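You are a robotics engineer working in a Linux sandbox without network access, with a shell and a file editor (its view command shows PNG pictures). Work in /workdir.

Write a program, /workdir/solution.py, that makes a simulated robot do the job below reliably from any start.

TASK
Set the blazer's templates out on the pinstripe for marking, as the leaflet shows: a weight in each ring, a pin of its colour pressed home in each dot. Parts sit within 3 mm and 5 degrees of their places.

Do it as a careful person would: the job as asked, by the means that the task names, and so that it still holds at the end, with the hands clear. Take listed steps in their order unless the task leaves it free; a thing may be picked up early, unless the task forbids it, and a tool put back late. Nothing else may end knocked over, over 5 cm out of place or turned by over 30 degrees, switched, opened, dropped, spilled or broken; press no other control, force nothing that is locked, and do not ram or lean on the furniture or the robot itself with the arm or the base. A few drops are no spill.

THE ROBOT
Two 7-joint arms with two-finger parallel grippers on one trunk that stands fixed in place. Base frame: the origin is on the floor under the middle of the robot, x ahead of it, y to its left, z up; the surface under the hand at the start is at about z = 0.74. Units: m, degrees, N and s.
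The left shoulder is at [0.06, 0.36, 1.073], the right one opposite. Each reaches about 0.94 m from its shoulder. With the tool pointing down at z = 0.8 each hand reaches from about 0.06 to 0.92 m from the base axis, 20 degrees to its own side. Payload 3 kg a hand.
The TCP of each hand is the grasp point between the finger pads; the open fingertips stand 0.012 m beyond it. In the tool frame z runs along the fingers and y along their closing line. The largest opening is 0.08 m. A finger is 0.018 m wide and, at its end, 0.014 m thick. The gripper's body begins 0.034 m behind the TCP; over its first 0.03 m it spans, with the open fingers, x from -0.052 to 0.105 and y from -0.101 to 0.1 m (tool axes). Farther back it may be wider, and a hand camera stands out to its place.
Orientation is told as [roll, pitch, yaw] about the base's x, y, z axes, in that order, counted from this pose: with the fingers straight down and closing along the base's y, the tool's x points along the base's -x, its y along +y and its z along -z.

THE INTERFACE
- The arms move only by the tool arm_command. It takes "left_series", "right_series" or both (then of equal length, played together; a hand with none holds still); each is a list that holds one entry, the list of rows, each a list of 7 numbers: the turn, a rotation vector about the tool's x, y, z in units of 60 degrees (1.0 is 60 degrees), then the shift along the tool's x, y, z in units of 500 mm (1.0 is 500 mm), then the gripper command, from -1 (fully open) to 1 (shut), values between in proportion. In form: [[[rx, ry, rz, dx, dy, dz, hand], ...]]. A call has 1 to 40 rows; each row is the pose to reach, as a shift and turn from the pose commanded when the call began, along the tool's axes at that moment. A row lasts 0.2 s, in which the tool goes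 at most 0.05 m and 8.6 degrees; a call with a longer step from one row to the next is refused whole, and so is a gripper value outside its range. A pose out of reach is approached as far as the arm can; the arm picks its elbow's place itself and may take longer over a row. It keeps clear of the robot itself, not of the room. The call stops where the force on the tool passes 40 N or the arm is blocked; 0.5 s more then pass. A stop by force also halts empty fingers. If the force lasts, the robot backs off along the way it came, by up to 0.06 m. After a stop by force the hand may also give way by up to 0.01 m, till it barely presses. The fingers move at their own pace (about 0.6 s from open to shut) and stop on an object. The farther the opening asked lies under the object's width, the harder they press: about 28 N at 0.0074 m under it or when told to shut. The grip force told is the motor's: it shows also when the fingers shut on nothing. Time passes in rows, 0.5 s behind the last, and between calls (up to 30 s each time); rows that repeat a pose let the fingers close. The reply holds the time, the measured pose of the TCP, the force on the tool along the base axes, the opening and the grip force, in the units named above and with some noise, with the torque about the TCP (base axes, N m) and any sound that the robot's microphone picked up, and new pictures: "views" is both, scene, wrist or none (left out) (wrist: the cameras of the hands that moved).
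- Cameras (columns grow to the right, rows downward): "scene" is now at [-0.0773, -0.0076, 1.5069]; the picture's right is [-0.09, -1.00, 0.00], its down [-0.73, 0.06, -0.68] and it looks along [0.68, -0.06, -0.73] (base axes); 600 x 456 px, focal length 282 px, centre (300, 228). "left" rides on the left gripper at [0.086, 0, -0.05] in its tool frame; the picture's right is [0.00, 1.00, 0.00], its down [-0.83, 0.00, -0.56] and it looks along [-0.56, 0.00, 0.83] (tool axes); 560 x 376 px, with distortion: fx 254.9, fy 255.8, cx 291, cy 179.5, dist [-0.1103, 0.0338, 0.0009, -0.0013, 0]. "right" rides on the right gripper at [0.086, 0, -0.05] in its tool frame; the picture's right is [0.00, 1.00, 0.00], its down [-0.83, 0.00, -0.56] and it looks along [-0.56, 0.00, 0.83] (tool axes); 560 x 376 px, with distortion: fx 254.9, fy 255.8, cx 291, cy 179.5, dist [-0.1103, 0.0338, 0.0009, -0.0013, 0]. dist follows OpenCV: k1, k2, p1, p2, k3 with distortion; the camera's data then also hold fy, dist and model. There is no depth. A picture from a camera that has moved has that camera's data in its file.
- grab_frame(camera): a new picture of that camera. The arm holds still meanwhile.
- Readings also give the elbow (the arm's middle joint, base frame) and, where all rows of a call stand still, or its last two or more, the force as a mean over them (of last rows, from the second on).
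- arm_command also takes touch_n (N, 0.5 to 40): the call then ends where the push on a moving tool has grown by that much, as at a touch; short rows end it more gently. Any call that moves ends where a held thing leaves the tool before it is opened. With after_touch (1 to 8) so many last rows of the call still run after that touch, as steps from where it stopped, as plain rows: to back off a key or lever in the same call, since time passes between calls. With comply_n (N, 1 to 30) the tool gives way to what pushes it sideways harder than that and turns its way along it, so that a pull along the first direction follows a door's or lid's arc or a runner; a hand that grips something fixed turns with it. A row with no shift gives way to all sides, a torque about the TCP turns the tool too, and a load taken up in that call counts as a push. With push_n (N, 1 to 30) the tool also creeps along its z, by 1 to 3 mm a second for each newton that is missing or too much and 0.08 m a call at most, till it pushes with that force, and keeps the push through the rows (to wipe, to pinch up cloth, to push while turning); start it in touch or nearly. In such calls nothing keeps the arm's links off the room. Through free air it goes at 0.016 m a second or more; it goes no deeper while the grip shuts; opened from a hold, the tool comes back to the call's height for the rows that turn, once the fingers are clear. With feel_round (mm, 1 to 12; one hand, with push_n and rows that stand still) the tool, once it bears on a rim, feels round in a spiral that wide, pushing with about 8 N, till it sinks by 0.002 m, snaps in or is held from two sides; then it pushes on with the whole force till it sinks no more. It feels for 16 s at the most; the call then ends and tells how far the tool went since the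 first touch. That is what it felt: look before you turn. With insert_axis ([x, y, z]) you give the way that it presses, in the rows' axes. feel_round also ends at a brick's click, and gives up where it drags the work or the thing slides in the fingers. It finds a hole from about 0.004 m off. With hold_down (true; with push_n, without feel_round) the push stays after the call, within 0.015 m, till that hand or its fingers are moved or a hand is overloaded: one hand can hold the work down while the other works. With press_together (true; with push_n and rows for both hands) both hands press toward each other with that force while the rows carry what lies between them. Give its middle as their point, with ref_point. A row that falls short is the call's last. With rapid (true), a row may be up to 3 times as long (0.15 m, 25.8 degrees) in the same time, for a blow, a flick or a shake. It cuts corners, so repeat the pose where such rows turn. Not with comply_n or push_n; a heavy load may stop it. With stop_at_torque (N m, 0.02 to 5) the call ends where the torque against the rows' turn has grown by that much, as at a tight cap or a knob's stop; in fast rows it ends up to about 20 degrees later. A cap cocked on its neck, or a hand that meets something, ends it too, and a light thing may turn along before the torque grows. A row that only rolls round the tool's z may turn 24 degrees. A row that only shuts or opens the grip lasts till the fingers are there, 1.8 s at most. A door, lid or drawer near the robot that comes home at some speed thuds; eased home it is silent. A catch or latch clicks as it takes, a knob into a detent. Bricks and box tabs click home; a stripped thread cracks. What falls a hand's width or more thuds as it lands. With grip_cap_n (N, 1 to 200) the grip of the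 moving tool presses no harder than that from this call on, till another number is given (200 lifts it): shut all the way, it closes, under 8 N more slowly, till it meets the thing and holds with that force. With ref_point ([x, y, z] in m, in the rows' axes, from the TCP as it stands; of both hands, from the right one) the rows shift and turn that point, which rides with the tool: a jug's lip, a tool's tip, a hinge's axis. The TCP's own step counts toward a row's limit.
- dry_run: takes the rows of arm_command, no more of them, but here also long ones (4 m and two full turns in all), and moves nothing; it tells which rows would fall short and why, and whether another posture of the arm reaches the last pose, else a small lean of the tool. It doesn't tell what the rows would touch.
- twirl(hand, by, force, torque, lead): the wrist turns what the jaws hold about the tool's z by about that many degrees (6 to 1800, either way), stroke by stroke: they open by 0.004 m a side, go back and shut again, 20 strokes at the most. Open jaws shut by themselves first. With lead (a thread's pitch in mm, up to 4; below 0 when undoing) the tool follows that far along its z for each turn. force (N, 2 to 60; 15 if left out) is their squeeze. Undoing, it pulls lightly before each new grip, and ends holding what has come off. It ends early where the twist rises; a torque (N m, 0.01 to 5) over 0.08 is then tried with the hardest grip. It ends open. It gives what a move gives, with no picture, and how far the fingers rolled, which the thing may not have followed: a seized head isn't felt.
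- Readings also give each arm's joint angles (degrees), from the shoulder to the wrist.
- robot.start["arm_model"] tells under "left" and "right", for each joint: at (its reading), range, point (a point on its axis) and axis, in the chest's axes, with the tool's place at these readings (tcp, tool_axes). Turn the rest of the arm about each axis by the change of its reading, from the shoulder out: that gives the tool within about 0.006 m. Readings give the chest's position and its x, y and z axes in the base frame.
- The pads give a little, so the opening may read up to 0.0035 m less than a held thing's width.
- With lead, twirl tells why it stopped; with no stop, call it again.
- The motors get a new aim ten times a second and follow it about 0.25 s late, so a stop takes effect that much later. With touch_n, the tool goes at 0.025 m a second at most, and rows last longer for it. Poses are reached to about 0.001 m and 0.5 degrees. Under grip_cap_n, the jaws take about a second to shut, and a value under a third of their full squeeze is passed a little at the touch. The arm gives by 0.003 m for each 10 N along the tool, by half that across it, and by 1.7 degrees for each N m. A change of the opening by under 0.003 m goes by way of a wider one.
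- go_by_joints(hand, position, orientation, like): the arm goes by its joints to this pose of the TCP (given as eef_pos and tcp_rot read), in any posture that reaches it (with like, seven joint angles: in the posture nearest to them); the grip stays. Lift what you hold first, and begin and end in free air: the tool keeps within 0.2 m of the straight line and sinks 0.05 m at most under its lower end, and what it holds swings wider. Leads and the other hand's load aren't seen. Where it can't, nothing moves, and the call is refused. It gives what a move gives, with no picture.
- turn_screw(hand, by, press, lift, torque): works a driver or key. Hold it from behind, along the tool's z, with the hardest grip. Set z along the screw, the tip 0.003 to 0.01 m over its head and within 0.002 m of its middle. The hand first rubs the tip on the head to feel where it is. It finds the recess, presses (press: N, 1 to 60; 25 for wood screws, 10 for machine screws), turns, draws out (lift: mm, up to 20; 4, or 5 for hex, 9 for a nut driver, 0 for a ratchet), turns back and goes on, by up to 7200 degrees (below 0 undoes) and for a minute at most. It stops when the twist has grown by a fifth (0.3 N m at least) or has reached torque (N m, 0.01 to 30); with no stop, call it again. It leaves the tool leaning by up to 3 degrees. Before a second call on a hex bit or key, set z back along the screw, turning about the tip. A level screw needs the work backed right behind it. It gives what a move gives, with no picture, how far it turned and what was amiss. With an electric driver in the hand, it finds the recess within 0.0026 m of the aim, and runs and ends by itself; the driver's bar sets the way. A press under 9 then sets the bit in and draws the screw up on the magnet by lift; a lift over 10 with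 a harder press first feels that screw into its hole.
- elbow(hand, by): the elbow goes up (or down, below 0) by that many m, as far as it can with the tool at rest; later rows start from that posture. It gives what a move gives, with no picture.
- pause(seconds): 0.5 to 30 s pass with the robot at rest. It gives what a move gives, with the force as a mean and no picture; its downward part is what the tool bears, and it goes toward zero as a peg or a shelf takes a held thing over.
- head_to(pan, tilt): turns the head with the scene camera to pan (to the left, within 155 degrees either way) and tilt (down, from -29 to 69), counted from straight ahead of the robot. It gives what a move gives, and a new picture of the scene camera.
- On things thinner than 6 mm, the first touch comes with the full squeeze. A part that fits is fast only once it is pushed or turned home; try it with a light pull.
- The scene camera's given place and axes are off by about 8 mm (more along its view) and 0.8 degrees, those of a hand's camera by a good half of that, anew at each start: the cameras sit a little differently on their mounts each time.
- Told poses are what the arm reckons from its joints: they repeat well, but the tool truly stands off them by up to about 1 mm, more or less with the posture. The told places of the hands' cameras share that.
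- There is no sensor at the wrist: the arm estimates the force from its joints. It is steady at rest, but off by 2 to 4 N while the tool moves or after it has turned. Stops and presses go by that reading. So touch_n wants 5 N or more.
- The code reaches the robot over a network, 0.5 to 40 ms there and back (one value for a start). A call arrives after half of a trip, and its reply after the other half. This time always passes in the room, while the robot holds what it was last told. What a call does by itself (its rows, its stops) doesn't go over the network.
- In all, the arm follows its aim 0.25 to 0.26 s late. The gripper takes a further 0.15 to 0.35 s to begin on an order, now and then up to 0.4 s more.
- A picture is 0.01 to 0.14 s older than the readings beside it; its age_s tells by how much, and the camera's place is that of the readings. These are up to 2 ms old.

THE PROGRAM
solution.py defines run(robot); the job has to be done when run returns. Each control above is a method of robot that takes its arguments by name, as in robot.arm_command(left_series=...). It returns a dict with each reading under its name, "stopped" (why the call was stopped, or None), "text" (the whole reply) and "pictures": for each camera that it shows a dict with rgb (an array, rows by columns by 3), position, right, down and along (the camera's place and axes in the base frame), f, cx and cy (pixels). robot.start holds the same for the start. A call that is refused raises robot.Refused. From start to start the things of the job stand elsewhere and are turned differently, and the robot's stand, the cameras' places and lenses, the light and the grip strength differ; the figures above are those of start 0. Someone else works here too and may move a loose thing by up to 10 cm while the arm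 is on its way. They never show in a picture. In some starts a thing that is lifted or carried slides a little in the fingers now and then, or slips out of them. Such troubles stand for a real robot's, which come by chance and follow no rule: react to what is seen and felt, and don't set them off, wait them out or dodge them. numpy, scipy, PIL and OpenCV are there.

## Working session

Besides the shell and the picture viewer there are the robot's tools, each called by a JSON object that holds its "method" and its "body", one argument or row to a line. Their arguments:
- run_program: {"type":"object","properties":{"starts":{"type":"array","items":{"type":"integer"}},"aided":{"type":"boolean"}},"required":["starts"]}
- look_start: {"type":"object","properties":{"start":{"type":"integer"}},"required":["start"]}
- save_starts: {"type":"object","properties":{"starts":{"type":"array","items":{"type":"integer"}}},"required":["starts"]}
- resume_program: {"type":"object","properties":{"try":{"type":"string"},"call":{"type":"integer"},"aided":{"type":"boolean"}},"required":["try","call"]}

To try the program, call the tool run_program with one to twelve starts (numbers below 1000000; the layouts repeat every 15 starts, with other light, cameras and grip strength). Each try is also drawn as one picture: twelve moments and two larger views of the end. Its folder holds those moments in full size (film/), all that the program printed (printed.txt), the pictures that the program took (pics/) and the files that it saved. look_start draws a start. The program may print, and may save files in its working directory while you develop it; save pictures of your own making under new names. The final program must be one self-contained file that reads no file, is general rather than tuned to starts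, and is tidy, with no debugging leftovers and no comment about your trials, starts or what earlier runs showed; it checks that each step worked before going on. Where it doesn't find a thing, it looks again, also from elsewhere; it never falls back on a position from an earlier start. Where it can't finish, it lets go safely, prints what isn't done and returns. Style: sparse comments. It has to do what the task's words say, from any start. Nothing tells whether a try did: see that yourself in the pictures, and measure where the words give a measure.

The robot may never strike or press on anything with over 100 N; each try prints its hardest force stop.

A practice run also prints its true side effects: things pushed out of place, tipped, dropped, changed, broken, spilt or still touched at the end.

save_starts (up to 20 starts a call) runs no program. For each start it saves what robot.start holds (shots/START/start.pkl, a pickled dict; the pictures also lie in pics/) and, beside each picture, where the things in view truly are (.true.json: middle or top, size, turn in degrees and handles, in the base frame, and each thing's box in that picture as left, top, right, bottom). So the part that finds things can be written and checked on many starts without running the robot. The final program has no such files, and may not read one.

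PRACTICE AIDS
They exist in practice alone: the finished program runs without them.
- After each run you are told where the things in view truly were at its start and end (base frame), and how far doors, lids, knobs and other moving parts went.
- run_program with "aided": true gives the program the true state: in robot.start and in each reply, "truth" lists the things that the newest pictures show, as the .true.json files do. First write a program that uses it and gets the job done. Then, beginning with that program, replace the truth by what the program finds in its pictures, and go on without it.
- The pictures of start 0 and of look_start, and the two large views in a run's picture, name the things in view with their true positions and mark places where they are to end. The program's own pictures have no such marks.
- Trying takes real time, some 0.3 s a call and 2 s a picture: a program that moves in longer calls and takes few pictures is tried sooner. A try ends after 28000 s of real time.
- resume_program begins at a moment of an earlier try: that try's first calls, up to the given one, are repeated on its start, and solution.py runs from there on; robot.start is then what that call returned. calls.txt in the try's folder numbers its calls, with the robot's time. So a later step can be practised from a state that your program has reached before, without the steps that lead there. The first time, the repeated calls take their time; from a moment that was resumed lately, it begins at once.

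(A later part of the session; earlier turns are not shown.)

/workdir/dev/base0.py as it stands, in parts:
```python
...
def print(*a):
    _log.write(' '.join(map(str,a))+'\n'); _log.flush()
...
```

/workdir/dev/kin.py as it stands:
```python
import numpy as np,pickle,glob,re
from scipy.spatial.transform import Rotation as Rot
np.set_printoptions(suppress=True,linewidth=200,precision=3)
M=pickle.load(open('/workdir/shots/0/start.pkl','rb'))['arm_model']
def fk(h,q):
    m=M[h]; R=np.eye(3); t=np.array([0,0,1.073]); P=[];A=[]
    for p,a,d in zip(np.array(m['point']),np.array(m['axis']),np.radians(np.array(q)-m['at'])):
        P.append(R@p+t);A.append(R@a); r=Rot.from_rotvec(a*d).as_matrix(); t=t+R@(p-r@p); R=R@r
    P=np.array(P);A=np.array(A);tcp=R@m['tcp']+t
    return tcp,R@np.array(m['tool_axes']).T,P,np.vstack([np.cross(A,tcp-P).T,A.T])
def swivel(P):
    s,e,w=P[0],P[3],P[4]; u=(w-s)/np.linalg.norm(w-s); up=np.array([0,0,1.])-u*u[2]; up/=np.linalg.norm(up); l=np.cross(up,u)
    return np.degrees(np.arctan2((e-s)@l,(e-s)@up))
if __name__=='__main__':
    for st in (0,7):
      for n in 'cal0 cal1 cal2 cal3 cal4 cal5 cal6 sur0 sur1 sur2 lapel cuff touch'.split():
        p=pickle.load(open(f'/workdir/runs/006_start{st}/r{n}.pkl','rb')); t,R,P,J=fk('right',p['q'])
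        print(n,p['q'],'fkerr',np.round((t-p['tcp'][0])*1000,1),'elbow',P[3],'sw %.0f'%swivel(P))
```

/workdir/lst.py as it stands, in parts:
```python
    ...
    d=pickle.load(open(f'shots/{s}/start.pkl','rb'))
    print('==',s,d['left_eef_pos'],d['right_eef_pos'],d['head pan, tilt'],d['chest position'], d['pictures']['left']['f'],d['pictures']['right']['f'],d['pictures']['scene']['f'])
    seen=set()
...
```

```bash
cd /workdir/dev; cat > fitik.py <<'E'
from kin import *
def sim(h,q0,q1,k,ref,it=3):
    p0,R0,_,_=fk(h,q0);p1,R1,_,_=fk(h,q1); rv=Rot.from_matrix(R1@R0.T).as_rotvec()
    n=max(1,int(np.ceil(max(np.linalg.norm(p1-p0)/.04,np.degrees(np.linalg.norm(rv))/8))))
    q=np.array(q0,float)
    for i in range(1,n+1):
        p=p0+(p1-p0)*i/n;R=Rot.from_rotvec(rv*i/n).as_matrix()@R0
        for j in range(it):
            a,B,P,J=fk(h,q); e=np.r_[p-a,Rot.from_matrix(R@B.T).as_rotvec()]; Ji=np.linalg.pinv(J)
            q=q+np.degrees(Ji@e)+(k*(np.eye(7)-Ji@J)@(ref-q) if j==0 else 0)
    return q
seq='cal0 cal1 cal2 cal3 cal4 cal5 cal6 sur0'.split()
for h in ('right','left'):
  for name in ('start','mid','q0'):
    for k in ((0,0.02,0.05,0.15,0.5) if name!='q0' else (0.1,0.5)):
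        E=[]
        for st in (0,7):
            qs=[pickle.load(open(f'/workdir/runs/006_start{st}/{h[0]}{n}.pkl','rb'))['q'] for n in seq]
            s=pickle.load(open(f'/workdir/shots/{st}/start.pkl','rb'))
            for a,b in zip(qs,qs[1:]):
                ref={'start':np.array(s[h+'_joint angles']),'mid':np.mean(M[h]['range'],1),'q0':np.array(a)}[name]
                E.append(swivel(fk(h,sim(h,a,b,k,ref))[2])-swivel(fk(h,b)[2]))
        print(h,name,k,np.round(E,1))
E
python3 fitik.py
```

```text
right start 0 [-0.2 -0.1 -0.1  0.4 -0.6  0.3  0.7 -0.1 -0.1 -0.1 -0.4  0.7  0.5 -0.1]
right start 0.02 [0.1 0.3 0.3 1.6 1.8 1.  1.8 0.  0.2 0.2 0.7 2.6 1.1 0.8]
right start 0.05 [0.4 0.8 0.8 3.  4.3 1.9 3.1 0.2 0.5 0.5 1.9 4.7 1.8 1.8]
right start 0.15 [1.3 1.8 2.  5.3 7.9 4.2 5.8 0.7 1.2 1.3 4.2 7.8 3.6 3.9]
right start 0.5 [2.6 2.5 3.2 6.6 9.  7.1 7.6 1.5 1.6 2.2 5.5 8.8 6.1 4.8]
right mid 0 [-0.2 -0.1 -0.1  0.4 -0.6  0.3  0.7 -0.1 -0.1 -0.1 -0.4  0.7  0.5 -0.1]
right mid 0.02 [0.3 0.8 0.8 2.5 2.5 1.1 1.9 0.2 0.6 0.6 1.4 3.2 1.1 0.8]
right mid 0.05 [1.1 2.  2.1 4.8 5.8 2.1 3.3 0.6 1.5 1.4 3.4 5.9 1.9 1.9]
right mid 0.15 [ 3.   4.7  4.9  8.7 10.8  4.9  6.5  1.9  3.6  3.3  6.9 10.1  4.1  4.3]
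right mid 0.5 [ 6.1  7.2  8.2 10.3 12.4  8.9  9.3  4.   5.6  5.7  8.3 11.5  7.6  6.3]
right q0 0.1 [-0.1 -0.1 -0.2  1.3 -0.7 -0.   0.5 -0.1 -0.1 -0.1  1.1  0.4  0.3 -0.5]
right q0 0.5 [ 0.1  0.  -0.2  2.8 -0.9 -1.1  0.1  0.1  0.  -0.2  3.4  0.  -0.8 -1.6]
left start 0 [ 0.   0.1  0.   0.3  0.3 -0.2  0.2 -0.2 -0.2 -0.2 -0.  -0.  -0.2  0. ]
left start 0.02 [-0.  -0.1 -0.1 -0.2 -0.7 -0.6 -0.5  0.3  0.5  0.5  0.3 -0.5 -0.5 -0.5]
left start 0.05 [-0.1 -0.2 -0.4 -0.8 -1.8 -1.1 -1.4  0.9  1.4  1.2  0.6 -1.1 -0.9 -1.1]
left start 0.15 [-0.4 -0.6 -0.9 -2.1 -3.5 -2.5 -3.4  2.5  3.2  2.6  0.7 -2.  -1.9 -2.2]
left start 0.5 [-0.9 -0.9 -1.4 -3.  -4.  -4.5 -4.6  4.4  4.4  3.1 -0.1 -2.7 -3.  -2.8]
left mid 0 [ 0.   0.1  0.   0.3  0.3 -0.2  0.2 -0.2 -0.2 -0.2 -0.  -0.  -0.2  0. ]
left mid 0.02 [-0.3 -0.7 -0.8 -1.3 -1.9 -0.9 -0.6 -0.1 -0.2 -0.4 -0.7 -1.1 -0.6 -0.3]
left mid 0.05 [-0.9 -1.6 -2.  -3.2 -4.3 -1.8 -1.6  0.1 -0.2 -0.8 -1.5 -2.3 -1.  -0.7]
left mid 0.15 [-2.3 -3.8 -4.6 -6.4 -7.8 -4.  -3.9  0.6 -0.3 -1.6 -2.9 -4.1 -2.2 -1.6]
left mid 0.5 [-4.6 -5.6 -7.5 -7.7 -8.9 -6.9 -5.9  0.8 -0.4 -2.9 -3.4 -4.8 -3.4 -2.4]
left q0 0.1 [-0.  -0.   0.1 -0.5  0.4  0.   0.3 -0.2 -0.3 -0.1 -0.8  0.  -0.1  0.1]
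left q0 0.5 [-0.2 -0.2  0.1 -1.8  0.4  0.8  0.5 -0.3 -0.7 -0.  -2.1  0.1  0.5  0.1]
```

```bash
cd /workdir/dev; cat > geo.py <<'E'
import numpy as np,pickle,glob,cv2
from scipy.spatial.transform import Rotation as Rot
from scipy.optimize import least_squares
from scipy import ndimage as ni
np.set_printoptions(suppress=True,linewidth=200,precision=3)
def load(st,n,run='006'): return pickle.load(open(f'/workdir/runs/{run}_start{st}/{n}.pkl','rb'))
def proj(p,P,m=np.zeros(6),k=np.zeros(5)):
    A=np.c_[p['right'],p['down'],p['along']]; c=p['position']+A@m[:3]; A=A@Rot.from_rotvec(m[3:]).as_matrix()
    X=(P-c)@A; z=np.maximum(X[...,2],1e-3); x=X[...,0]/z;y=X[...,1]/z; r=x*x+y*y; k1,k2,p1,p2,k3=p['dist']; k1=k1+k[4]
    f=1+r*(k1+r*k2)
    return np.stack([(x*f+2*p1*x*y+p2*(r+2*x*x))*(p['f']+k[0])+p['cx']+k[2],(y*f+p1*(r+2*y*y)+2*p2*x*y)*(p['fy']+k[1])+p['cy']+k[3]],-1)
def samp(im,uv,mode=cv2.INTER_CUBIC):
    return cv2.remap(im,uv[...,0].astype('f4'),uv[...,1].astype('f4'),mode)
E
python3 - <<'E'
from geo import *
for st in (0,1):
  for h in 'rl':
    o=[]
    for i in range(7):
        p=load(st,f'{h}cal{i}'); t,R=p['tcp']; o.append(np.r_[R.T@(p['position']-t)*1000,R.T@p['along']*1000,R.T@p['right']*1000])
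    print(st,h,np.mean(o,0).round(1),np.std(o,0).round(2))
p=load(1,'rcal6')
# board frame: u along -y (right), v along +x
u,v=np.meshgrid(np.arange(-230,230,1/3),np.arange(130,-130,-1/3))
P=np.stack([0.605+v/1e3,0.005-u/1e3,0*u+0.757],-1)
im=samp(p['rgb'],proj(p,P))[...,::-1].copy()
for a in range(-200,201,50): cv2.putText(im,str(a),((a+230)*3,12),0,.4,(0,0,255)); cv2.line(im,((a+230)*3,0),((a+230)*3,25),(0,0,255))
for a in range(-100,101,50): cv2.putText(im,str(a),(0,(130-a)*3),0,.4,(0,0,255)); cv2.line(im,(0,(130-a)*3),(25,(130-a)*3),(0,0,255))
cv2.imwrite('../m.png',im)
E
```

```text
0 r [  86.3    0.1  -50.9 -562.6   -0.   826.7   -0.5 1000.    -0.3] [0.36 0.55 0.24 0.6  1.11 0.4  0.3  0.02 1.42]
0 l [  86.3    0.   -50.3 -562.4    0.2  826.8   -0.3 1000.    -0.5] [0.17 0.2  0.23 0.64 0.78 0.41 0.28 0.01 0.96]
1 r [  86.     0.   -51.1 -561.9    0.7  827.2    1.  1000.    -0.2] [0.69 0.47 0.25 1.22 1.3  0.84 0.64 0.01 1.22]
1 l [  86.1    0.1  -50.3 -561.9    0.2  827.2    1.3 1000.     0.7] [0.3  0.16 0.18 1.49 0.73 1.01 0.57 0.01 0.9 ]
```

View /workdir/m.png

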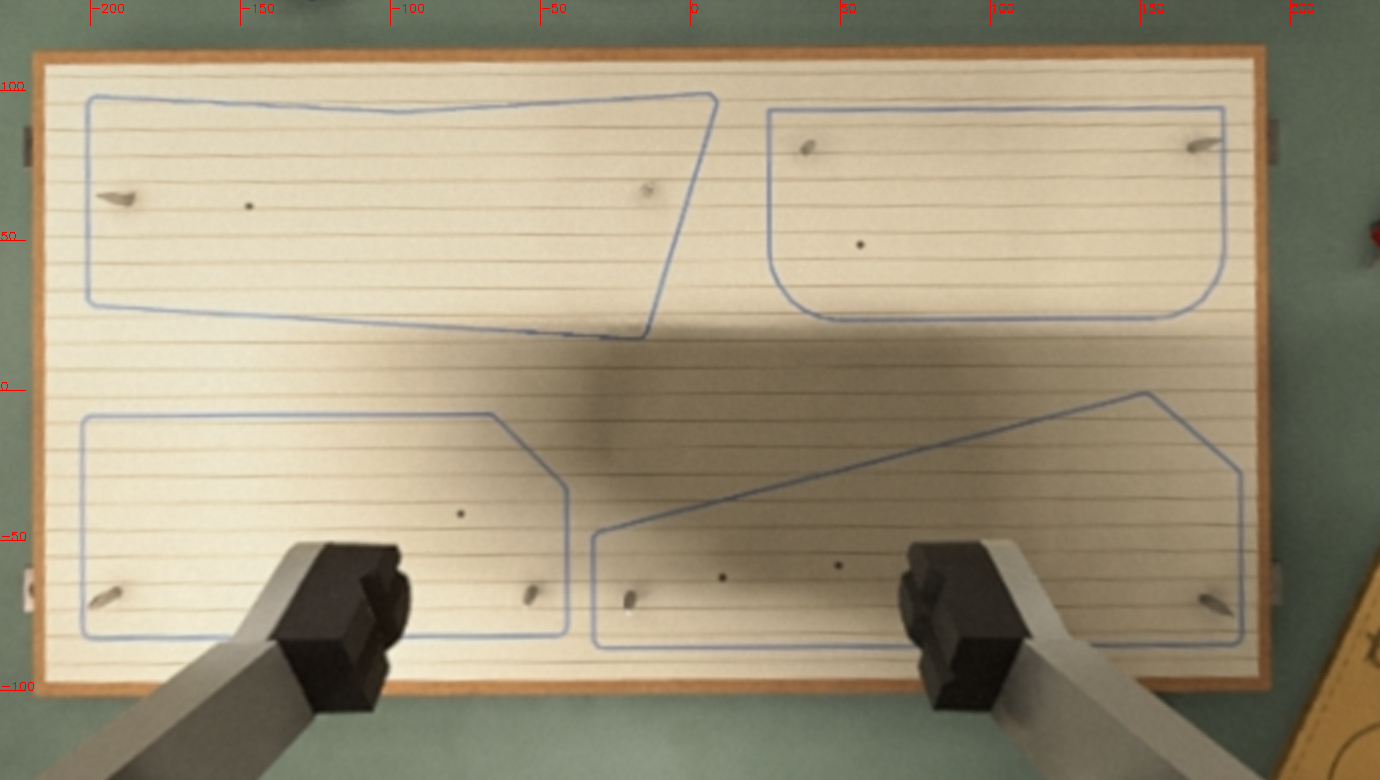

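```bash
cd /workdir/dev; cat > ba.py <<'E'
from geo import *
import sys
px={'collar':[(88,96),(405,113),(719,92),(644,339),(88,305)],'flap':[(769,110),(1224,107),(1225,317),(770,321)],'cuff':[(83,416),(493,413),(567,488),(567,635),(83,638)],'lapel':[(593,533),(1147,392),(1241,472),(1242,644),(594,648)]}
V0=np.array([((x-651)/3e3,(371-y)/3e3) for k in px for x,y in px[k]]); I=[];o=0
for k in px:
    n=len(px[k])
    for i in range(n):
        a,b=o+i,o+(i+1)%n; L=np.linalg.norm(V0[a]-V0[b]); ma=.025 if a in(7,8) else .006; mb=.025 if b in(7,8) else .006
        for t in np.arange(ma,L-mb,.005): I.append((a,b,t/L))
    o+=n
I=np.array(I); ia=I[:,0].astype(int); ib=I[:,1].astype(int); tt=I[:,2:3]
def world(b,Q):
    c,s=np.cos(b[3]),np.sin(b[3]); return np.stack([b[0]+c*Q[...,0]-s*Q[...,1],b[1]+s*Q[...,0]+c*Q[...,1],b[2]+(Q[...,2] if Q.shape[-1]>2 else 0*Q[...,0])],-1)
def pts(V,d=0): return V[ia]*(1-tt-d)+V[ib]*(tt+d)
C0=np.array([[0,1,0],[-.8268,0,-.5624],[-.5624,0,.8268]]).T
def prep(p,tcp):
    f=p['rgb'].astype('f4')+5; p['sig']=cv2.GaussianBlur((f[...,2]-f[...,0])/cv2.GaussianBlur(f[...,2],(0,0),3),(0,0),.8)
    if tcp:
        t,R=p['tcp']; p['position']=t+R@[.0863,0,-.0505]; p['right'],p['down'],p['along']=(R@C0).T
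    return p
def find(p,b,V,m,k,w):
    uv=proj(p,world(b,pts(V)),m,k); t=proj(p,world(b,pts(V,.001)),m,k)-uv; t/=np.linalg.norm(t,axis=1)[:,None]; n=t[:,::-1]*[1,-1]
    s=np.arange(-w-5,w+5.01,.25); pr=samp(p['sig'],np.clip(uv[:,None]+n[:,None]*s[:,None],-1e3,1e3)); r=-ni.gaussian_filter1d(pr,6,order=2,axis=1)*36
    j=r[:,20:-20].argmax(1)+20; a=np.arange(len(j)); d=(r[a,j-1]-r[a,j+1])/(2*(r[a,j-1]-2*r[a,j]+r[a,j+1])-1e-12)
    ok=(r[a,j]>.02)&(abs(d)<1)&(uv[:,0]>8)&(uv[:,0]<552)&(uv[:,1]>8)&(uv[:,1]<360)&((uv[:,1]<235)|(abs(uv[:,0]-291)<65))
    return np.nonzero(ok)[0],(uv+n*(s[j]+d*.25)[:,None])[ok],n[ok]
def solve(ps,b,V,freeV=False,freeK=False,m=np.zeros(6)):
    k=np.zeros(5)
    for w in (20,12,5,2,2):
        obs=[find(p,b,V,m,k,w) for p in ps]; fv=freeV and w<6; fk=freeK and w<6; Vs=V
        def un(x): return x[:4],x[4:10],x[10:15]*fk,Vs+(x[15:].reshape(-1,2) if fv else 0)
        def res(x,sep=False):
            b,m,k,V=un(x); W=world(b,pts(V)); r=[((proj(p,W[i],m,k)-u)*n).sum(1) for p,(i,u,n) in zip(ps,obs)]
            return r if sep else np.concatenate(r+[x[10:15]*1e-3,x[15:]*20])
        x=least_squares(res,np.r_[b,m,k,np.zeros(V.size*fv)],loss='cauchy',f_scale=w/4,x_scale='jac').x; b,m,k,V=un(x)
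    return b,m,k,V,[(len(r),round(float(1.48*np.median(abs(r))),2)) for r in res(x,True)]
B={0:(.605,-.045),1:(.611,.018),3:(.61,-.035),7:(.608,-.14)}
if __name__=='__main__':
  Vs=[]
  for st in B:
    for h in 'rl':
      for tcp,fk in ((0,0),(1,0),(0,1)):
        ps=[prep(load(st,f'{h}cal{i}'),tcp) for i in range(7)]
        b,m,k,V,r=solve(ps,np.r_[B[st],.757,-np.pi/2],V0,True,fk)
        print(st,h,tcp,(b[:3]*1e3).round(1),np.degrees(b[3]).round(2),(m[:3]*1e3).round(1),np.degrees(m[3:]).round(2),k.round(2) if fk else '',[x[1] for x in r])
        if not tcp and fk: Vs.append(V)
  pickle.dump(Vs,open('V.pkl','wb'))
E
python3 ba.py
```

```text
0 r 0 [609.4 -33.8 758.4] -90.23 [-3.4 -4.  -6.7] [-0.17 -0.05 -0.08]  [0.11, 0.14, 0.09, 0.13, 0.2, 0.14, 0.1]
0 r 1 [609.5 -34.8 758.1] -90.11 [-3.7 -3.9 -6.9] [-0.22  0.02 -0.16]  [0.18, 0.11, 0.19, 0.18, 0.19, 0.12, 0.11]
0 r 0 [609.4 -33.8 758.4] -90.26 [-3.6 -4.  -7.1] [-0.18 -0.12 -0.06] [ 0.61  0.47 -0.7   0.08  0.  ] [0.11, 0.14, 0.07, 0.11, 0.15, 0.13, 0.1]
0 l 0 [609.4 -35.7 757.7] -90.34 [-3.7 -2.5  2.2] [-0.31 -0.02 -0.31]  [0.19, 0.15, 0.1, 0.29, 0.25, 0.22, 0.19]
0 l 1 [609.4 -36.2 758.2] -90.35 [-3.9 -2.   2.6] [-0.21  0.01 -0.27]  [0.22, 0.26, 0.09, 0.16, 0.13, 0.3, 0.19]
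0 l 0 [609.4 -35.7 757.9] -90.39 [-3.9 -2.1  2.2] [-0.21 -0.09 -0.27] [-0.22 -0.83 -0.53 -0.09  0.  ] [0.14, 0.16, 0.1, 0.27, 0.14, 0.21, 0.12]
1 r 0 [610.   14.7 758.8] -90.17 [ 3.1  1.4 -4.2] [-0.03  0.09  0.17]  [0.15, 0.16, 0.08, 0.21, 0.15, 0.21, 0.14]
1 r 1 [609.6  14.9 758.8] -90.27 [ 3.2  2.3 -4.7] [0.11 0.1  0.2 ]  [0.12, 0.18, 0.16, 0.15, 0.16, 0.11, 0.09]
1 r 0 [610.1  14.7 758.6] -90.23 [ 2.8  1.  -4. ] [ 0.14 -0.03  0.23] [-0.07  0.25 -0.94 -1.04  0.  ] [0.12, 0.12, 0.06, 0.18, 0.15, 0.21, 0.11]
1 l 0 [610.3  15.2 758.1] -90.08 [3.8 4.7 0.3] [-0.06 -0.32  0.25]  [0.24, 0.15, 0.12, 0.31, 0.15, 0.15, 0.14]
1 l 1 [610.2  15.4 758.9] -90.14 [3.9 5.6 0.3] [ 0.07 -0.32  0.2 ]  [0.13, 0.13, 0.1, 0.14, 0.16, 0.17, 0.11]
1 l 0 [610.3  15.2 758.1] -90.12 [3.5 4.6 1.1] [ 0.27 -0.42  0.28] [-0.8  -1.03 -0.91 -1.64 -0.  ] [0.15, 0.14, 0.1, 0.31, 0.11, 0.16, 0.14]
3 r 0 [609.9 -34.7 758.1] -90.29 [ 2.4  3.3 -5.3] [-0.22  0.25 -0.48]  [0.15, 0.14, 0.12, 0.16, 0.2, 0.13, 0.11]
3 r 1 [609.5 -34.8 758. ] -90.18 [ 2.1  3.7 -5.3] [-0.2   0.3  -0.57]  [0.18, 0.15, 0.09, 0.21, 0.17, 0.17, 0.14]
3 r 0 [610.  -34.7 757.9] -90.33 [ 2.3  2.9 -4.6] [ 0.01  0.2  -0.43] [-0.79 -0.51 -0.34 -1.36 -0.  ] [0.13, 0.12, 0.09, 0.17, 0.15, 0.13, 0.12]
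3 l 0 [609.3 -35.4 757.8] -90.3 [ 0.2 -0.6 -0.9] [ 0.26  0.2  -0.36]  [0.13, 0.21, 0.07, 0.19, 0.14, 0.16, 0.14]
3 l 1 [609.5 -35.3 757.6] -90.23 [ 0.3 -0.8 -0.4] [ 0.25  0.21 -0.4 ]  [0.19, 0.18, 0.13, 0.2, 0.17, 0.17, 0.1]
3 l 0 [609.3 -35.4 757.7] -90.33 [ 0.  -0.7 -1.2] [ 0.25  0.13 -0.34] [ 0.41  0.6  -0.55 -0.19  0.  ] [0.12, 0.18, 0.07, 0.15, 0.11, 0.15, 0.13]
7 r 0 [ 609.8 -136.5  759.4] -90.34 [-0.6 -0.2 -5.4] [-0.51  0.18  0.09]  [0.3, 0.13, 0.13, 0.14, 0.27, 0.31, 0.14]
7 r 1 [ 610.5 -135.5  758.9] -90.38 [-0.6  0.7 -5. ] [-0.26  0.16  0.12]  [0.13, 0.1, 0.1, 0.14, 0.15, 0.14, 0.1]
7 r 0 [ 609.9 -136.4  759.1] -90.42 [-0.9 -0.8 -4.6] [-0.15  0.05  0.17] [-0.81 -0.24 -0.99 -2.11  0.  ] [0.15, 0.12, 0.14, 0.13, 0.19, 0.27, 0.11]
7 l 0 [ 609.6 -135.6  758.6] -90.25 [-4.3 -0.9 -3.9] [-0.2   0.25 -0.59]  [0.14, 0.23, 0.15, 0.28, 0.16, 0.2, 0.12]
7 l 1 [ 610.1 -135.4  758.5] -90.15 [-4.6 -0.6 -3.8] [-0.07  0.31 -0.66]  [0.13, 0.16, 0.13, 0.17, 0.17, 0.15, 0.15]
7 l 0 [ 609.6 -135.6  758.4] -90.26 [-4.4 -1.3 -3.9] [-0.09  0.23 -0.58] [ 0.18  0.66 -0.2  -0.94  0.  ] [0.11, 0.19, 0.12, 0.22, 0.16, 0.18, 0.1]
```

```bash
cd /workdir/dev; sed -i "s/+p\['cx'\]+k\[2\]/+p['cx']-.5+k[2]/; s/+p\['cy'\]+k\[3\]/+p['cy']-.5+k[3]/" geo.py; cat > ba2.py <<'E'
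from ba import *
Vs=np.array(pickle.load(open('V.pkl','rb'))); V=Vs.mean(0)
a=np.mean([np.arctan2(*(V[j]-V[i])[::-1]) for i,j in((5,6),(8,7),(9,10),(13,12),(18,17))]); V=V@np.array([[np.cos(a),-np.sin(a)],[np.sin(a),np.cos(a)]])
print((V*1e3).round(1).tolist(), Vs.std(0).max()*1e3)
H0=np.array([((x-651)/3e3,(371-y)/3e3) for x,y in [(249,206),(860,245),(461,514),(722,577),(838,565)]])
G0=np.array([((x-651)/3e3,(371-y)/3e3) for x,y in [(130,199),(647,190),(806,149),(1194,147),(116,594),(532,592),(630,597),(1206,600)]])
out={};HH=[];vol=0;cnt=0
for st in B:
  for h in 'rl':
    ps=[prep(load(st,f'{h}cal{i}'),1) for i in range(7)]
    b,m,k,_,r=solve(ps,np.r_[B[st],.757,-np.pi/2],V); out[st,h]=(b,m)
    print(st,h,(b[:3]*1e3).round(1),np.degrees(b[3]).round(2),'touch',load(st,h+'touch')['tcp'][0][2])
    for p in ps[1:]:
        g=np.log(p['rgb'].astype('f4').mean(2)+3); s=np.arange(-4,4.01,.1)/1e3; D=np.stack(np.meshgrid(s,s),-1); hh=[]
        for c in H0:
            uv=proj(p,world(b,c+D),m); w=samp(g,uv); w=np.median(w)-w
            if w.max()<.4 or w[[0,-1]].std()>.1 or w[:,[0,-1]].std()>.1: hh.append([np.nan]*3); continue
            ar=(1-np.exp(-w))[np.hypot(*(D-D.reshape(-1,2)[w.argmax()]).T).T<.0025].sum()*.01/(1-np.exp(-w.max()))
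            w=np.clip(w-w.max()*.4,0,9); hh.append(np.r_[c+(D*w[...,None]).sum((0,1))/w.sum(),np.sqrt(abs(ar)/np.pi)/1e3])
        HH.append(hh)
        s=np.arange(-6,6.01,.1)/1e3; D=np.stack(np.meshgrid(s,-s),-1); v=np.zeros((8,7,121,121)); n=np.zeros((8,1,1,1))
        for i,c in enumerate(G0):
            uv=proj(p,world(b,c),m)
            if 25<uv[0]<535 and 25<uv[1]<215:
                for j in range(7):
                    w=samp(g,proj(p,world(b,np.dstack([c+D,D[...,0]*0+j*.002])),m)); v[i,j]=w-np.percentile(w,80); n[i]=1
        vol=vol+v;cnt=cnt+n
print((np.nanmedian(HH,0)*1e3).round(2).tolist(),(np.nanstd(HH,0)*1e3).round(2).tolist())
vol/=cnt
for i,c in enumerate(G0):
    w=np.clip(-vol[i,0]+vol[i,0].min()*.6,0,9); w2=np.clip(-vol[i,2]+vol[i,2].min()*.6,0,9); print([((c+(D*x[...,None]).sum((0,1))/x.sum())*1e3).round(1) for x in(w,w2)])
cv2.imwrite('../m.png',np.vstack([np.hstack(v) for v in vol[[1,2,5]]])*400+230)
pickle.dump((V,out),open('cal.pkl','wb'))
E
python3 ba2.py; cat > t1.py <<'E'
from ba import *
V,cal=pickle.load(open('cal.pkl','rb'))
o=[]
for n,h in (('collar','l'),('flap','l'),('cuff','r'),('lapel','r')):
    st=3; p=prep(load(st,h+n),1); t=[t for t in p['truth'] if n in t['name']][0]
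    u,v=np.meshgrid(np.arange(-115,115,1/3),np.arange(48,-48,-1/3))
    im=samp(p['rgb'],proj(p,world(np.r_[t['centre'][:2],.7435,np.radians(t['yaw'])],np.dstack([u,v])/1e3),cal[st,h][1]))[...,::-1]
    o.append(im)
a=cv2.imread('../m.png'); a=cv2.copyMakeBorder(a,0,0,0,1380-a.shape[1],0)
cv2.imwrite('../m.png',np.vstack([np.hstack(o[:2]),np.hstack(o[2:]),a]))
E
python3 t1.py
```

```text
[[-190.1, 94.0], [-83.3, 87.9], [24.0, 94.1], [-2.1, 10.8], [-190.1, 23.1], [40.2, 87.9], [193.7, 88.0], [194.0, 17.0], [40.2, 17.0], [-192.1, -14.2], [-53.7, -14.2], [-28.6, -39.3], [-28.6, -89.2], [-192.2, -89.1], [-19.7, -54.5], [167.6, -7.9], [199.0, -35.2], [199.1, -93.2], [-19.7, -93.2]] 0.5110645256725392
0 r [609.5 -34.8 758.1] -89.83 touch 0.7526
0 l [609.4 -36.1 758.2] -90.07 touch 0.7519
1 r [609.6  14.9 758.7] -90.02 touch 0.754
1 l [610.2  15.3 758.9] -89.85 touch 0.7529
3 r [609.5 -34.8 757.8] -89.91 touch 0.7522
3 l [609.5 -35.4 757.5] -89.92 touch 0.7521
7 r [ 610.5 -135.5  758.7] -90.14 touch 0.7523
7 l [ 610.1 -135.3  758.5] -89.88 touch 0.7525
[[-135.45, 56.25, 1.4], [70.94, 42.36, 1.24], [-64.32, -47.79, 1.22], [23.85, -69.8, 1.34], [62.94, -65.83, 1.18]] [[0.21, 0.14, 0.12], [0.16, 0.12, 0.09], [0.14, 0.09, 0.09], [0.14, 0.09, 0.1], [0.15, 0.1, 0.09]]
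[array([-176.8,   58.9]), array([-174.2,   57.8])]
[array([-1.1, 60.8]), array([-0.8, 60.1])]
[array([53.1, 74.8]), array([52.7, 73.4])]
[array([184. ,  75.1]), array([181.5,  73.7])]
[array([-180.8,  -73.8]), array([-178.9,  -72.9])]
[array([-40. , -73.6]), array([-39.7, -73.3])]
[array([ -7.2, -75.8]), array([ -7. , -75.5])]
[array([186.7, -77.8]), array([184.5, -76.7])][ WARN:0@7.072] global loadsave.cpp:1063 imwrite_ Unsupported depth image for selected encoder is fallbacked to CV_8U.
```

View /workdir/m.png

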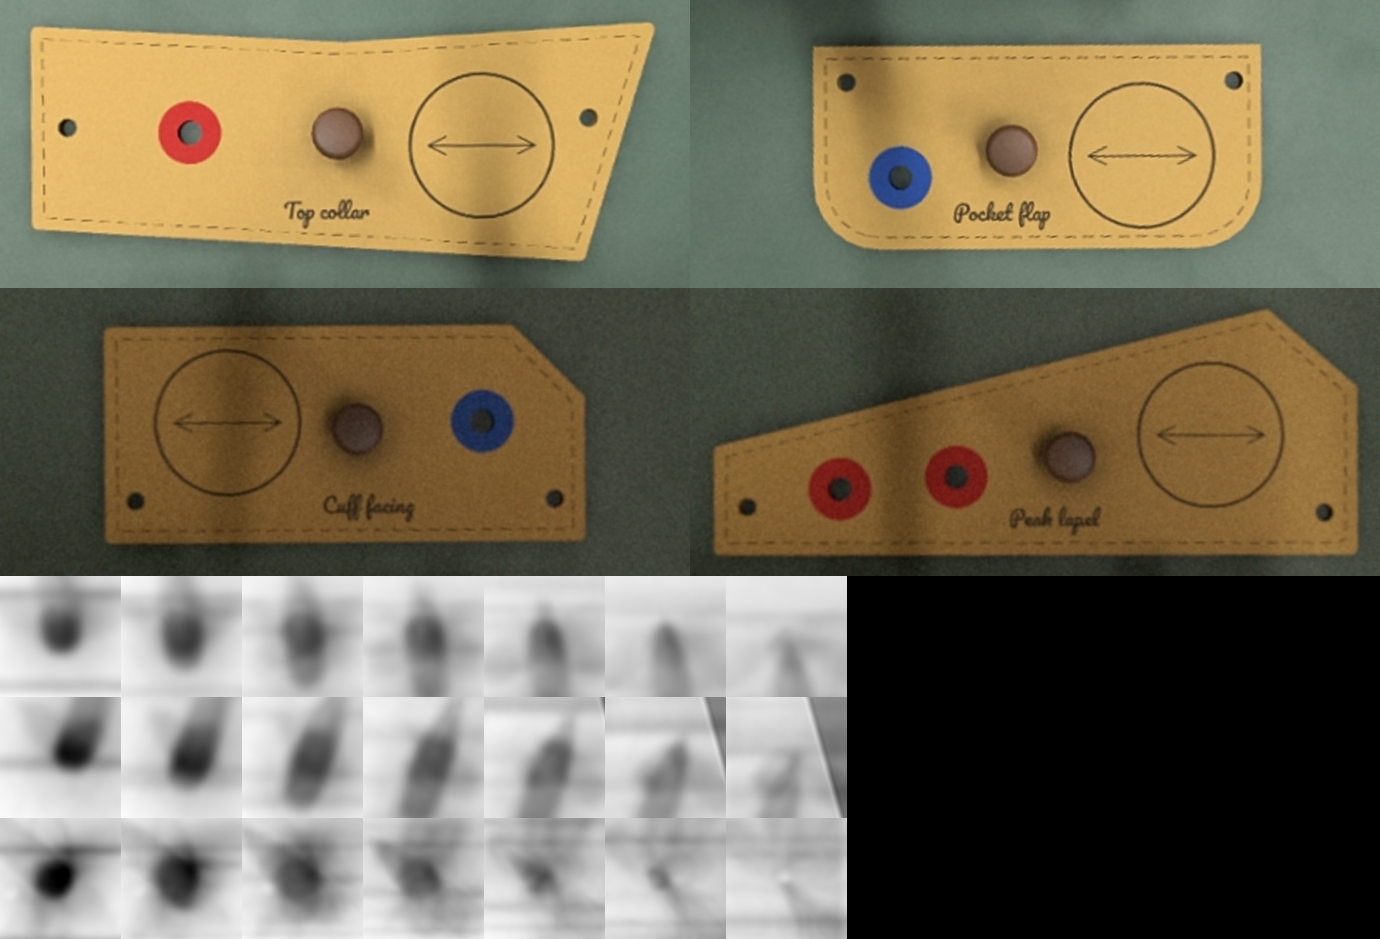

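```bash
cd /workdir; mkdir -p src; cat > src/p1.py <<'E'
"""Lays the blazer's templates on the pinstripe, then pins them and weights them."""
from functools import cached_property
from itertools import product

import cv2
import numpy as np
from scipy import ndimage
from scipy.spatial.transform import Rotation

UP = np.array([0.0, 0.0, 1.0])
DOWNWARD = np.diag([-1.0, 1.0, -1.0])
ROUGH_TABLE = 0.74
FINGERTIP = 0.012


class Setback(Exception):
    """A step did not work; it may be tried again."""


# ---------------------------------------------------------------- geometry

def frame(position=(0, 0, 0), axes=None):
    pose = np.eye(4)
    pose[:3, 3] = position
    if axes is not None:
        pose[:3, :3] = axes
    return pose


def turn(vector):
    return cv2.Rodrigues(np.array(vector, float))[0]


def turn_of(axes):
    return Rotation.from_matrix(axes).as_rotvec()


def euler(roll=0.0, pitch=0.0, yaw=0.0):
    x, y, z = np.diag(np.radians([roll, pitch, yaw]))
    return turn(z) @ turn(y) @ turn(x)


def tool_axes(yaw=0.0, pitch=0.0, roll=0.0):
    return euler(roll, pitch, yaw) @ DOWNWARD


def apply(pose, points):
    return np.asarray(points) @ pose[:3, :3].T + pose[:3, 3]


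def inverse(pose):
    return frame(-pose[:3, 3] @ pose[:3, :3], pose[:3, :3].T)


def shifted(pose, by):
    return frame(by) @ pose


def length(vectors):
    return np.linalg.norm(vectors, axis=-1)


def unit(vectors):
    return vectors / np.maximum(length(vectors), 1e-12)[..., None]


def swing(start, end):
    """The shortest rotation vector from one direction to another."""
    normal = np.cross(start, end)
    return unit(normal) * np.arctan2(length(normal), start @ end)


def tilt(pose):
    return np.degrees(length(swing(UP, pose[:3, 2])))


def heading(vector):
    return np.degrees(np.arctan2(vector[1], vector[0]))


def wrap(degrees):
    return (degrees + 180) % 360 - 180


def at_height(points, z):
    points = np.asarray(points, float)
    return np.concatenate([points[..., :2], np.full(points.shape[:-1] + (1,), z)], -1)


def circle(count):
    angles = np.arange(count) * 2 * np.pi / count
    return np.c_[np.cos(angles), np.sin(angles)]


def grid(*ticks):
    return np.stack(np.meshgrid(*ticks, indexing='ij'), -1)


def segment(start, end, step=0.04, long_way=False):
    """Tool poses along a straight line, eased at both ends; lean and yaw change evenly."""
    leans = [swing(-UP, pose[:3, 2]) for pose in (start, end)]
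    yaws = [heading(-turn(-lean) @ pose[:3, 0]) for lean, pose in zip(leans, (start, end))]
    spin = wrap(yaws[1] - yaws[0])
    if long_way:
        spin -= np.copysign(360, spin)
    shift = end[:3, 3] - start[:3, 3]
    angle = abs(spin) + np.degrees(length(leans[1] - leans[0]))
    count = max(1, int(np.ceil(max(length(shift) / step, angle / 8))))
    pace = np.r_[0.4, np.ones(count), 0.4] if count > 1 else np.ones(1)
    return [frame(start[:3, 3] + shift * part,
                  turn(leans[0] + (leans[1] - leans[0]) * part) @ tool_axes(yaws[0] + spin * part))
            for part in np.cumsum(pace) / pace.sum()]


E
cat > src/p2.py <<'E'
# ---------------------------------------------------------------- arms

class Chain:
    """An arm's kinematics, to foresee the postures that a path leads through."""

    def __init__(self, model, chest, side):
        self.side = side
        self.zero = np.radians(model['at'])
        self.low, self.high = np.radians(model['range']).T
        self.points = apply(chest, model['point'])
        self.axes = unit(np.array(model['axis']) @ chest[:3, :3].T)
        axes = Rotation.from_matrix(np.transpose(model['tool_axes'])).as_matrix()
        self.tool = chest @ frame(model['tcp'], axes)

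    def forward(self, joints):
        axes, shift = np.eye(3), np.zeros(3)
        points, directions = np.empty((7, 3)), np.empty((7, 3))
        for i, angle in enumerate(joints - self.zero):
            points[i], directions[i] = axes @ self.points[i] + shift, axes @ self.axes[i]
            axes = axes @ turn(self.axes[i] * angle)
            shift = points[i] - axes @ self.points[i]
        return frame(shift, axes) @ self.tool, points, directions

    def slack(self, joints):
        """Degrees left to the nearest joint stop or to a stretched elbow."""
        return np.degrees(min((joints - self.low).min(), (self.high - joints).min(), joints[3] - np.radians(36)))

    def follow(self, joints, poses):
        """The postures along a path, or None where the arm can't keep to it."""
        least, postures = min(3.0, self.slack(joints) - 2), []
        for pose in poses:
            before = joints
            for _ in range(8):
                now, points, directions = self.forward(joints)
                error = np.r_[pose[:3, 3] - now[:3, 3], cv2.Rodrigues(pose[:3, :3] @ now[:3, :3].T)[0][:, 0]]
                if length(error) < 3e-4:
                    break
                jacobian = np.hstack([np.cross(directions, now[:3, 3] - points), directions]).T
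                joints = joints + jacobian.T @ np.linalg.solve(jacobian @ jacobian.T + 1e-6 * np.eye(6), error)
            else:
                return None
            if self.slack(joints) < least or abs(joints - before).max() > 0.6:
                return None
            postures.append(joints)
        return postures

    def may_reach(self, pose):
        behind = pose[:3, 3] - 0.207 * pose[:3, 2] - self.points[0]
        along = behind @ pose[:3, 2]
        return np.hypot(along, length(behind - along * pose[:3, 2]) - 0.088) < 0.715

    def balls(self, joints):
        """Centres of balls of LINK_RADIUS that cover the elbow, forearm and wrist."""
        tool, points, directions = self.forward(joints)
        elbow, wrist, bulge = points[3], points[4], -self.side * 0.075 * directions[5]
        return np.array([elbow + 0.065 * directions[3], elbow - 0.065 * directions[3],
                         wrist + self.side * 0.36 * directions[4], wrist + self.side * 0.24 * directions[4],
                         wrist + self.side * 0.12 * directions[4] + 0.7 * bulge, wrist + bulge, wrist,
                         apply(tool, [0, 0, -0.24]), apply(tool, [0, 0, -0.16])])


LINK_RADIUS = 0.062


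class Arm:
    """One arm with its camera. Poses are the told ones plus an offset that makes both arms agree."""

    def __init__(self, robot, name):
        self.robot, self.name, self.reading = robot, name, robot.start
        self.side = 1 if name == 'left' else -1
        self.chain = Chain(robot.start['arm_model'][name], frame(robot.start['chest position']), self.side)
        self.offset = np.zeros(3)
        self.aim = self.pose
        self.width = self.opening
        picture = robot.start['pictures'][name]
        axes = Rotation.from_matrix(np.c_[picture['right'], picture['down'], picture['along']]).as_matrix()
        self.mount = inverse(self.pose) @ frame(picture['position'], axes)
        self.gain = np.ones(3, np.float32)
        self.home = frame([0.43, self.side * 0.36, 1.0], tool_axes())
        self.home_joints = self.joints
        self.held = None
        self.hold = None

    @property
    def pose(self):
        roll, pitch, yaw = self.reading[self.name + '_tcp_rot']
        return frame(self.reading[self.name + '_eef_pos'] + self.offset, tool_axes(yaw, pitch, roll))

    @property
    def joints(self):
        return np.radians(self.reading[self.name + '_joint angles'])

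    @property
    def opening(self):
        return self.reading[self.name + '_opening']

    @property
    def force(self):
        return np.array(self.reading.get(self.name + '_mean force') or self.reading[self.name + '_contact_force'])

    def play(self, poses, rest=0, **options):
        """Runs through the poses; returns why the arm stopped early, or None."""
        poses = list(poses) + [poses[-1]] * rest
        grip = float(np.clip(1 - self.width / 0.04, -1, 1))
        for first in range(0, len(poses), 40):
            part = poses[first:first + 40]
            steps = [inverse(self.aim) @ pose for pose in part]
            rows = [np.r_[np.degrees(turn_of(s[:3, :3])) / 60, s[:3, 3] / 0.5, grip].tolist() for s in steps]
            try:
                self.reading = self.robot.arm_command(**{self.name + '_series': [rows]}, **options)
            except self.robot.Refused as refusal:
                raise Setback(f'a move was refused: {refusal}') from refusal
            trouble = self.reading['stopped']
            if not trouble and 'out of reach' in self.reading['text']:
                miss = inverse(part[-1]) @ self.pose
                if length(miss[:3, 3]) > 0.003 or length(turn_of(miss[:3, :3])) > 0.02:
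                    trouble = 'out of reach'
            if trouble:
                self.aim = self.pose
                return trouble
            self.aim = part[-1]
        return None

    def line(self, pose, step=0.04, rest=0, **options):
        return self.play(segment(self.aim, pose, step), rest, **options)

    def nudge(self, by, step=0.01, rest=0, **options):
        return self.line(shifted(self.aim, by), step, rest, **options)

    def grip(self, width, force=200):
        self.width = width
        self.play([self.aim], grip_cap_n=force)

    def regain_posture(self):
        """Undoes the elbow's drift; the arm stands at home."""
        if abs(self.joints - self.home_joints).max() < np.radians(12):
            return
        try:
            self.reading = self.robot.go_by_joints(
                hand=self.name, position=(self.home[:3, 3] - self.offset).tolist(), orientation=[0, 0, 0],
                like=np.degrees(self.home_joints).tolist())
        except self.robot.Refused:
            return
        self.aim = self.pose

    def look(self):
        self.play([self.aim], views='wrist')
        pictures = self.reading['pictures']
        if self.name not in pictures:
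            pictures = self.robot.grab_frame(camera=self.name)['pictures']
        return View(self, pictures[self.name])


# ---------------------------------------------------------------- pictures

def finger_sections(width):
    """Corners of each finger's cross sections, from the tip to the root, in the tool frame."""
    levels = [(FINGERTIP, 0.009, 0.0, 0.014), (-0.008, 0.009, 0.0, 0.016),
              (-0.024, 0.0105, 0.012, 0.030), (-0.036, 0.0105, 0.012, 0.031)]
    return np.array([[[(sx * half, side * (width / 2 + y), z) for sx, y in ((-1, a), (1, a), (1, b), (-1, b))]
                      for z, half, a, b in levels] for side in (-1, 1)])


def ramp(values, low, high):
    return np.clip((values - low) / (high - low), 0, 1)


def blur(image, sigma):
    return cv2.GaussianBlur(image, (0, 0), sigma)


def sample(image, pixels):
    flat = np.moveaxis(pixels[..., ::-1], -1, 0).reshape(2, -1)
    return ndimage.map_coordinates(image, flat, order=1).reshape(pixels.shape[:-1])


class View:
    """A picture from a hand's camera. Its colours are scaled so that the cloth is grey."""

    def __init__(self, arm, picture):
        self.arm, self.opening = arm, arm.opening
        self.told = shifted(arm.pose, -arm.offset)
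        self.raw = picture['rgb']
        self.focal = np.array([picture['f'], picture.get('fy', picture['f'])])
        self.centre = np.array([picture['cx'], picture['cy']]) - 0.5
        self.distortion = np.array(picture.get('dist', np.zeros(5)), float)
        keep(self, picture)  #DBG

    @property
    def tool(self):
        return shifted(self.told, self.arm.offset)

    @property
    def camera(self):
        return self.tool @ self.arm.mount

    def project(self, points, camera=None):
        local = apply(inverse(self.camera if camera is None else camera), points)
        depth = np.maximum(local[..., 2], 1e-3)
        x, y = np.clip(local[..., 0] / depth, -3, 3), np.clip(local[..., 1] / depth, -3, 3)
        k1, k2, p1, p2, k3 = self.distortion
        r = x * x + y * y
        radial = 1 + r * (k1 + r * (k2 + r * k3))
        return np.stack([x * radial + 2 * p1 * x * y + p2 * (r + 2 * x * x),
                         y * radial + 2 * p2 * x * y + p1 * (r + 2 * y * y)], -1) * self.focal + self.centre

    def on_level(self, pixel, z):
        """Where the ray through a pixel meets the height z."""
        seen = ((np.asarray(pixel, float) - self.centre) / self.focal).reshape(1, 1, 2)
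        camera = self.camera
        ray = camera[:3, :3] @ np.r_[cv2.undistortPoints(seen, np.eye(3), self.distortion).ravel(), 1]
        return camera[:3, 3] + ray * (z - camera[2, 3]) / min(ray[2], -1e-3)

    def paint(self, image, points, value, margin=0):
        hull = cv2.convexHull(np.round(self.project(points.reshape(-1, 3))).astype(np.int32))
        cv2.fillConvexPoly(image, hull, value)
        if margin:
            cv2.polylines(image, [hull], True, value, 2 * margin)

    @cached_property
    def open(self):
        """1 where the hand is not in the way."""
        mask = np.zeros(self.raw.shape[:2], np.float32)
        mask[3:-22, 3:-3] = 1
        for finger, level in product(finger_sections(self.opening), range(3)):
            self.paint(mask, finger[level:level + 2], 0, 4)
        return mask

    @cached_property
    def rgb(self):
        return np.moveaxis(blur(self.raw.astype(np.float32), 0.7) * self.gain + 4, -1, 0)

    @cached_property
    def ink(self):
        red, _, blue = self.rgb
        return (blue - red) / blur(blue, 3)

#CHANNELS

E
cat > src/dbg.py <<'E'

# ---- dev only
import pickle as _pk, time as _tm
np.set_printoptions(suppress=True, linewidth=200, precision=2)
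_S = {'n': 0, 'log': None, 'truth': None, 'time': 0, 'calls': 0}
def dbg(*a):
    if _S['log'] is None: return print(*a)
    _S['log'].write('%5.0f c%d v%d ' % (_S['time'], _S['calls'], _S['n']) + ' '.join(map(str, a)) + '\n'); _S['log'].flush()
def keep(view, picture):
    if _S['log'] is None: return
    _S['n'] += 1; a = view.arm; view.n = _S['n']
    pic = dict(picture); pic['rgb'] = cv2.imencode('.png', picture['rgb'])[1]
    _pk.dump(dict(pic=pic, name=a.name, told=view.told, opening=view.opening, mount=a.mount, offset=a.offset, gain=a.gain, truth=_S['truth'], q=a.joints), open('v%03d.pkl' % _S['n'], 'wb'))
def truth(word, near):
    c = [t for t in (_S['truth'] or []) if word in t['name']]
    if not c: return ''
    t = min(c, key=lambda t: length(np.array(t['centre']) - near))
    return 'TRUE d=%s yaw %s tilt %s' % (((near - np.array(t['centre'])) * 1e3).round(1), t['yaw'], t['tilt'])
class _Proxy:
    def __init__(s, r): s._r = r; s.start = r.start; s.Refused = r.Refused
    def __getattr__(s, k):
        f = getattr(s._r, k)
        def g(**kw):
            r = f(**kw); _S['calls'] += 1
            _S['time'] = r.get('time', _S['time'])
            if r.get('truth'): _S['truth'] = r['truth']
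            odd = [l for l in r['text'].split('\n') if not l.startswith(('left_', 'right_', 'time', 'chest', 'head', 'stops so', 'taken')) and 'joints allow' not in l]
            if odd: dbg('   >>', ' | '.join(odd)[:230])
            return r
        return g
_run = run
def run(robot):
    _S['log'] = open('log.txt', 'w'); _S['truth'] = robot.start.get('truth')
    _pk.dump({k: v for k, v in robot.start.items()}, open('start.pkl', 'wb'))
    t = _tm.process_time()
    try:
        _run(_Proxy(robot))
    except Exception:
        import traceback; dbg('CRASH', traceback.format_exc()); raise
    dbg('cpu', round(_tm.process_time() - t))
E
cat > dev/t2.py <<'E'
from ba import *
V,cal=pickle.load(open('cal.pkl','rb')); V=V*[.9963,1]
def inset(P,d):
    e=np.roll(P,-1,0)-P; e/=np.linalg.norm(e,axis=1)[:,None]; n=e[:,::-1]*[1,-1]; m=np.roll(n,1,0)
    return P+d*(n+m)/(1+(n*m).sum(1))[:,None]
idx={'collar':range(5),'flap':range(5,9),'cuff':range(9,14),'lapel':range(14,19)}
F={'collar':[(190,132.5,10.5),(482,145,24),(67.5,128,3),(588.5,117.5,3),(338,133,7)],'flap':[(211,177.5,10.5),(452,155,24),(156.5,82.5,3),(544,80.5,3),(322,150,7)],'cuff':[(482.5,133,10.5),(228,135,24),(135.5,213,3),(555,211,3),(358,141,7)],'lapel':[(150,201,10.5),(266.5,189,10.5),(521,147,24),(57.5,219,3),(634,224.5,3),(381,169,7)]}
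for n,h in (('collar','l'),('flap','l'),('cuff','r'),('lapel','r')):
  P=inset(V[list(idx[n])],.0015); c=(P.max(0)+P.min(0))/2; print(n,(P*1e3).round(1).tolist(),np.ptp(P,axis=0)); D=inset(P,.004); out=[]
  for st in B:
    p=prep(load(st,h+n),1); t=[t for t in p['truth'] if n in t['name']][0]; m=cal[st,h][1]
    g=np.log(cv2.GaussianBlur(p['rgb'][...,1].astype('f4'),(0,0),.6)+3); b=np.r_[t['centre'][:2],.7435,np.radians(t['yaw'])]
    Q=[];N=[]
    for a,e in zip(D,np.roll(D,-1,0)):
        L=np.linalg.norm(e-a)
        for s in np.arange(.005,L-.005,.001): Q.append(a+(e-a)*s/L); N.append(((e-a)/L)[::-1]*[1,-1])
    Q=np.array(Q);N=np.array(N); s=np.arange(-2.2,2.21,.05)/1e3
    for it in range(4):
        pr=samp(g,proj(p,world(b,Q[:,None]+N[:,None]*s[:,None]-c),m)); ok=np.minimum(pr[:,0],pr[:,-1])-pr.min(1)>.06
        uv=proj(p,world(b,Q+N*s[pr.argmin(1)][:,None]-c),m)[ok]; nn=(proj(p,world(b,Q+N*.001-c),m)-proj(p,world(b,Q-c),m))[ok]; nn/=np.linalg.norm(nn,axis=1)[:,None]
        r=least_squares(lambda x:((proj(p,world(x,Q[ok]+N[ok]*x[4]-c),m)-uv)*nn).sum(1),np.r_[b,0],loss='cauchy',f_scale=.4,x_scale='jac'); b=r.x[:4]
    o=[]
    for x,y,R in F[n]:
        q=np.r_[c+[(x-345)/3e3,(144-y)/3e3],R/1e3]; an=np.arange(60)*np.pi/30; U=np.c_[np.cos(an),np.sin(an)]; bb=b+[0,0,.0165*(R==7),0]
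        for it in range(3):
            pr=np.exp(samp(g,proj(p,world(bb,q[:2]+U[:,None]*(q[2]+s)[:,None]-c),m)))
            j=pr.argmin(1) if R==24 else ni.gaussian_filter1d(pr,6,order=1,axis=1).argmax(1)
            q=q+least_squares(lambda d:U@d[:2]+d[2]-s[j]*1e3,np.zeros(3),loss='cauchy',f_scale=.2).x/1e3
        o.append(q*1e3)
    out.append(o); print('  z %.1f inset %.2f'%(b[2]*1e3,4+r.x[4]*1e3),end='')
  print('\n',np.median(out,0).round(1).tolist(),np.std(out,0).max(1).round(2))
E
cd dev; python3 t2.py
```

```text
collar [[-187.9, 92.4], [-83.0, 86.4], [21.8, 92.4], [-3.1, 12.4], [-187.9, 24.5]] [0.21 0.08]
  z 743.0 inset 4.04  z 745.0 inset 4.04  z 742.9 inset 4.06  z 744.2 inset 4.02
 [[-134.9, 56.4, 10.4], [-37.1, 51.4, 24.0], [-175.7, 58.4, 2.9], [-1.2, 60.4, 3.0], [-85.0, 54.3, 7.7]] [0.09 0.01 0.12 0.1  0.11]
flap [[41.5, 86.4], [191.5, 86.5], [191.7, 18.5], [41.6, 18.5]] [0.15  0.068]
  z 742.3 inset 3.88  z 744.2 inset 3.91  z 742.3 inset 3.91  z 743.5 inset 3.90
 [[70.5, 42.5, 10.5], [151.7, 49.6, 24.1], [52.4, 74.6, 3.0], [182.7, 74.7, 3.0], [108.6, 52.6, 7.8]] [0.07 0.02 0.11 0.09 0.13]
cuff [[-189.9, -15.7], [-54.1, -15.7], [-30.0, -39.9], [-30.0, -87.7], [-189.9, -87.6]] [0.16  0.072]
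  z 743.0 inset 3.83  z 743.2 inset 3.83  z 743.1 inset 3.84  z 743.5 inset 3.81
 [[-63.9, -47.7, 10.5], [-149.1, -47.7, 24.1], [-180.2, -73.7, 2.9], [-39.8, -73.8, 3.0], [-106.1, -51.8, 7.8]] [0.06 0.02 0.07 0.14 0.1 ]
lapel [[-18.2, -55.7], [166.6, -9.6], [196.8, -35.8], [196.9, -91.7], [-18.2, -91.7]] [0.215 0.082]
  z 743.4 inset 4.03  z 744.0 inset 4.05  z 743.2 inset 4.04  z 744.1 inset 4.00
 [[23.8, -69.6, 10.4], [62.8, -65.6, 10.4], [147.7, -51.7, 24.0], [-7.2, -75.6, 2.9], [185.6, -77.6, 2.9], [99.7, -59.7, 7.7]] [0.08 0.08 0.05 0.1  0.41 0.1 ]
```

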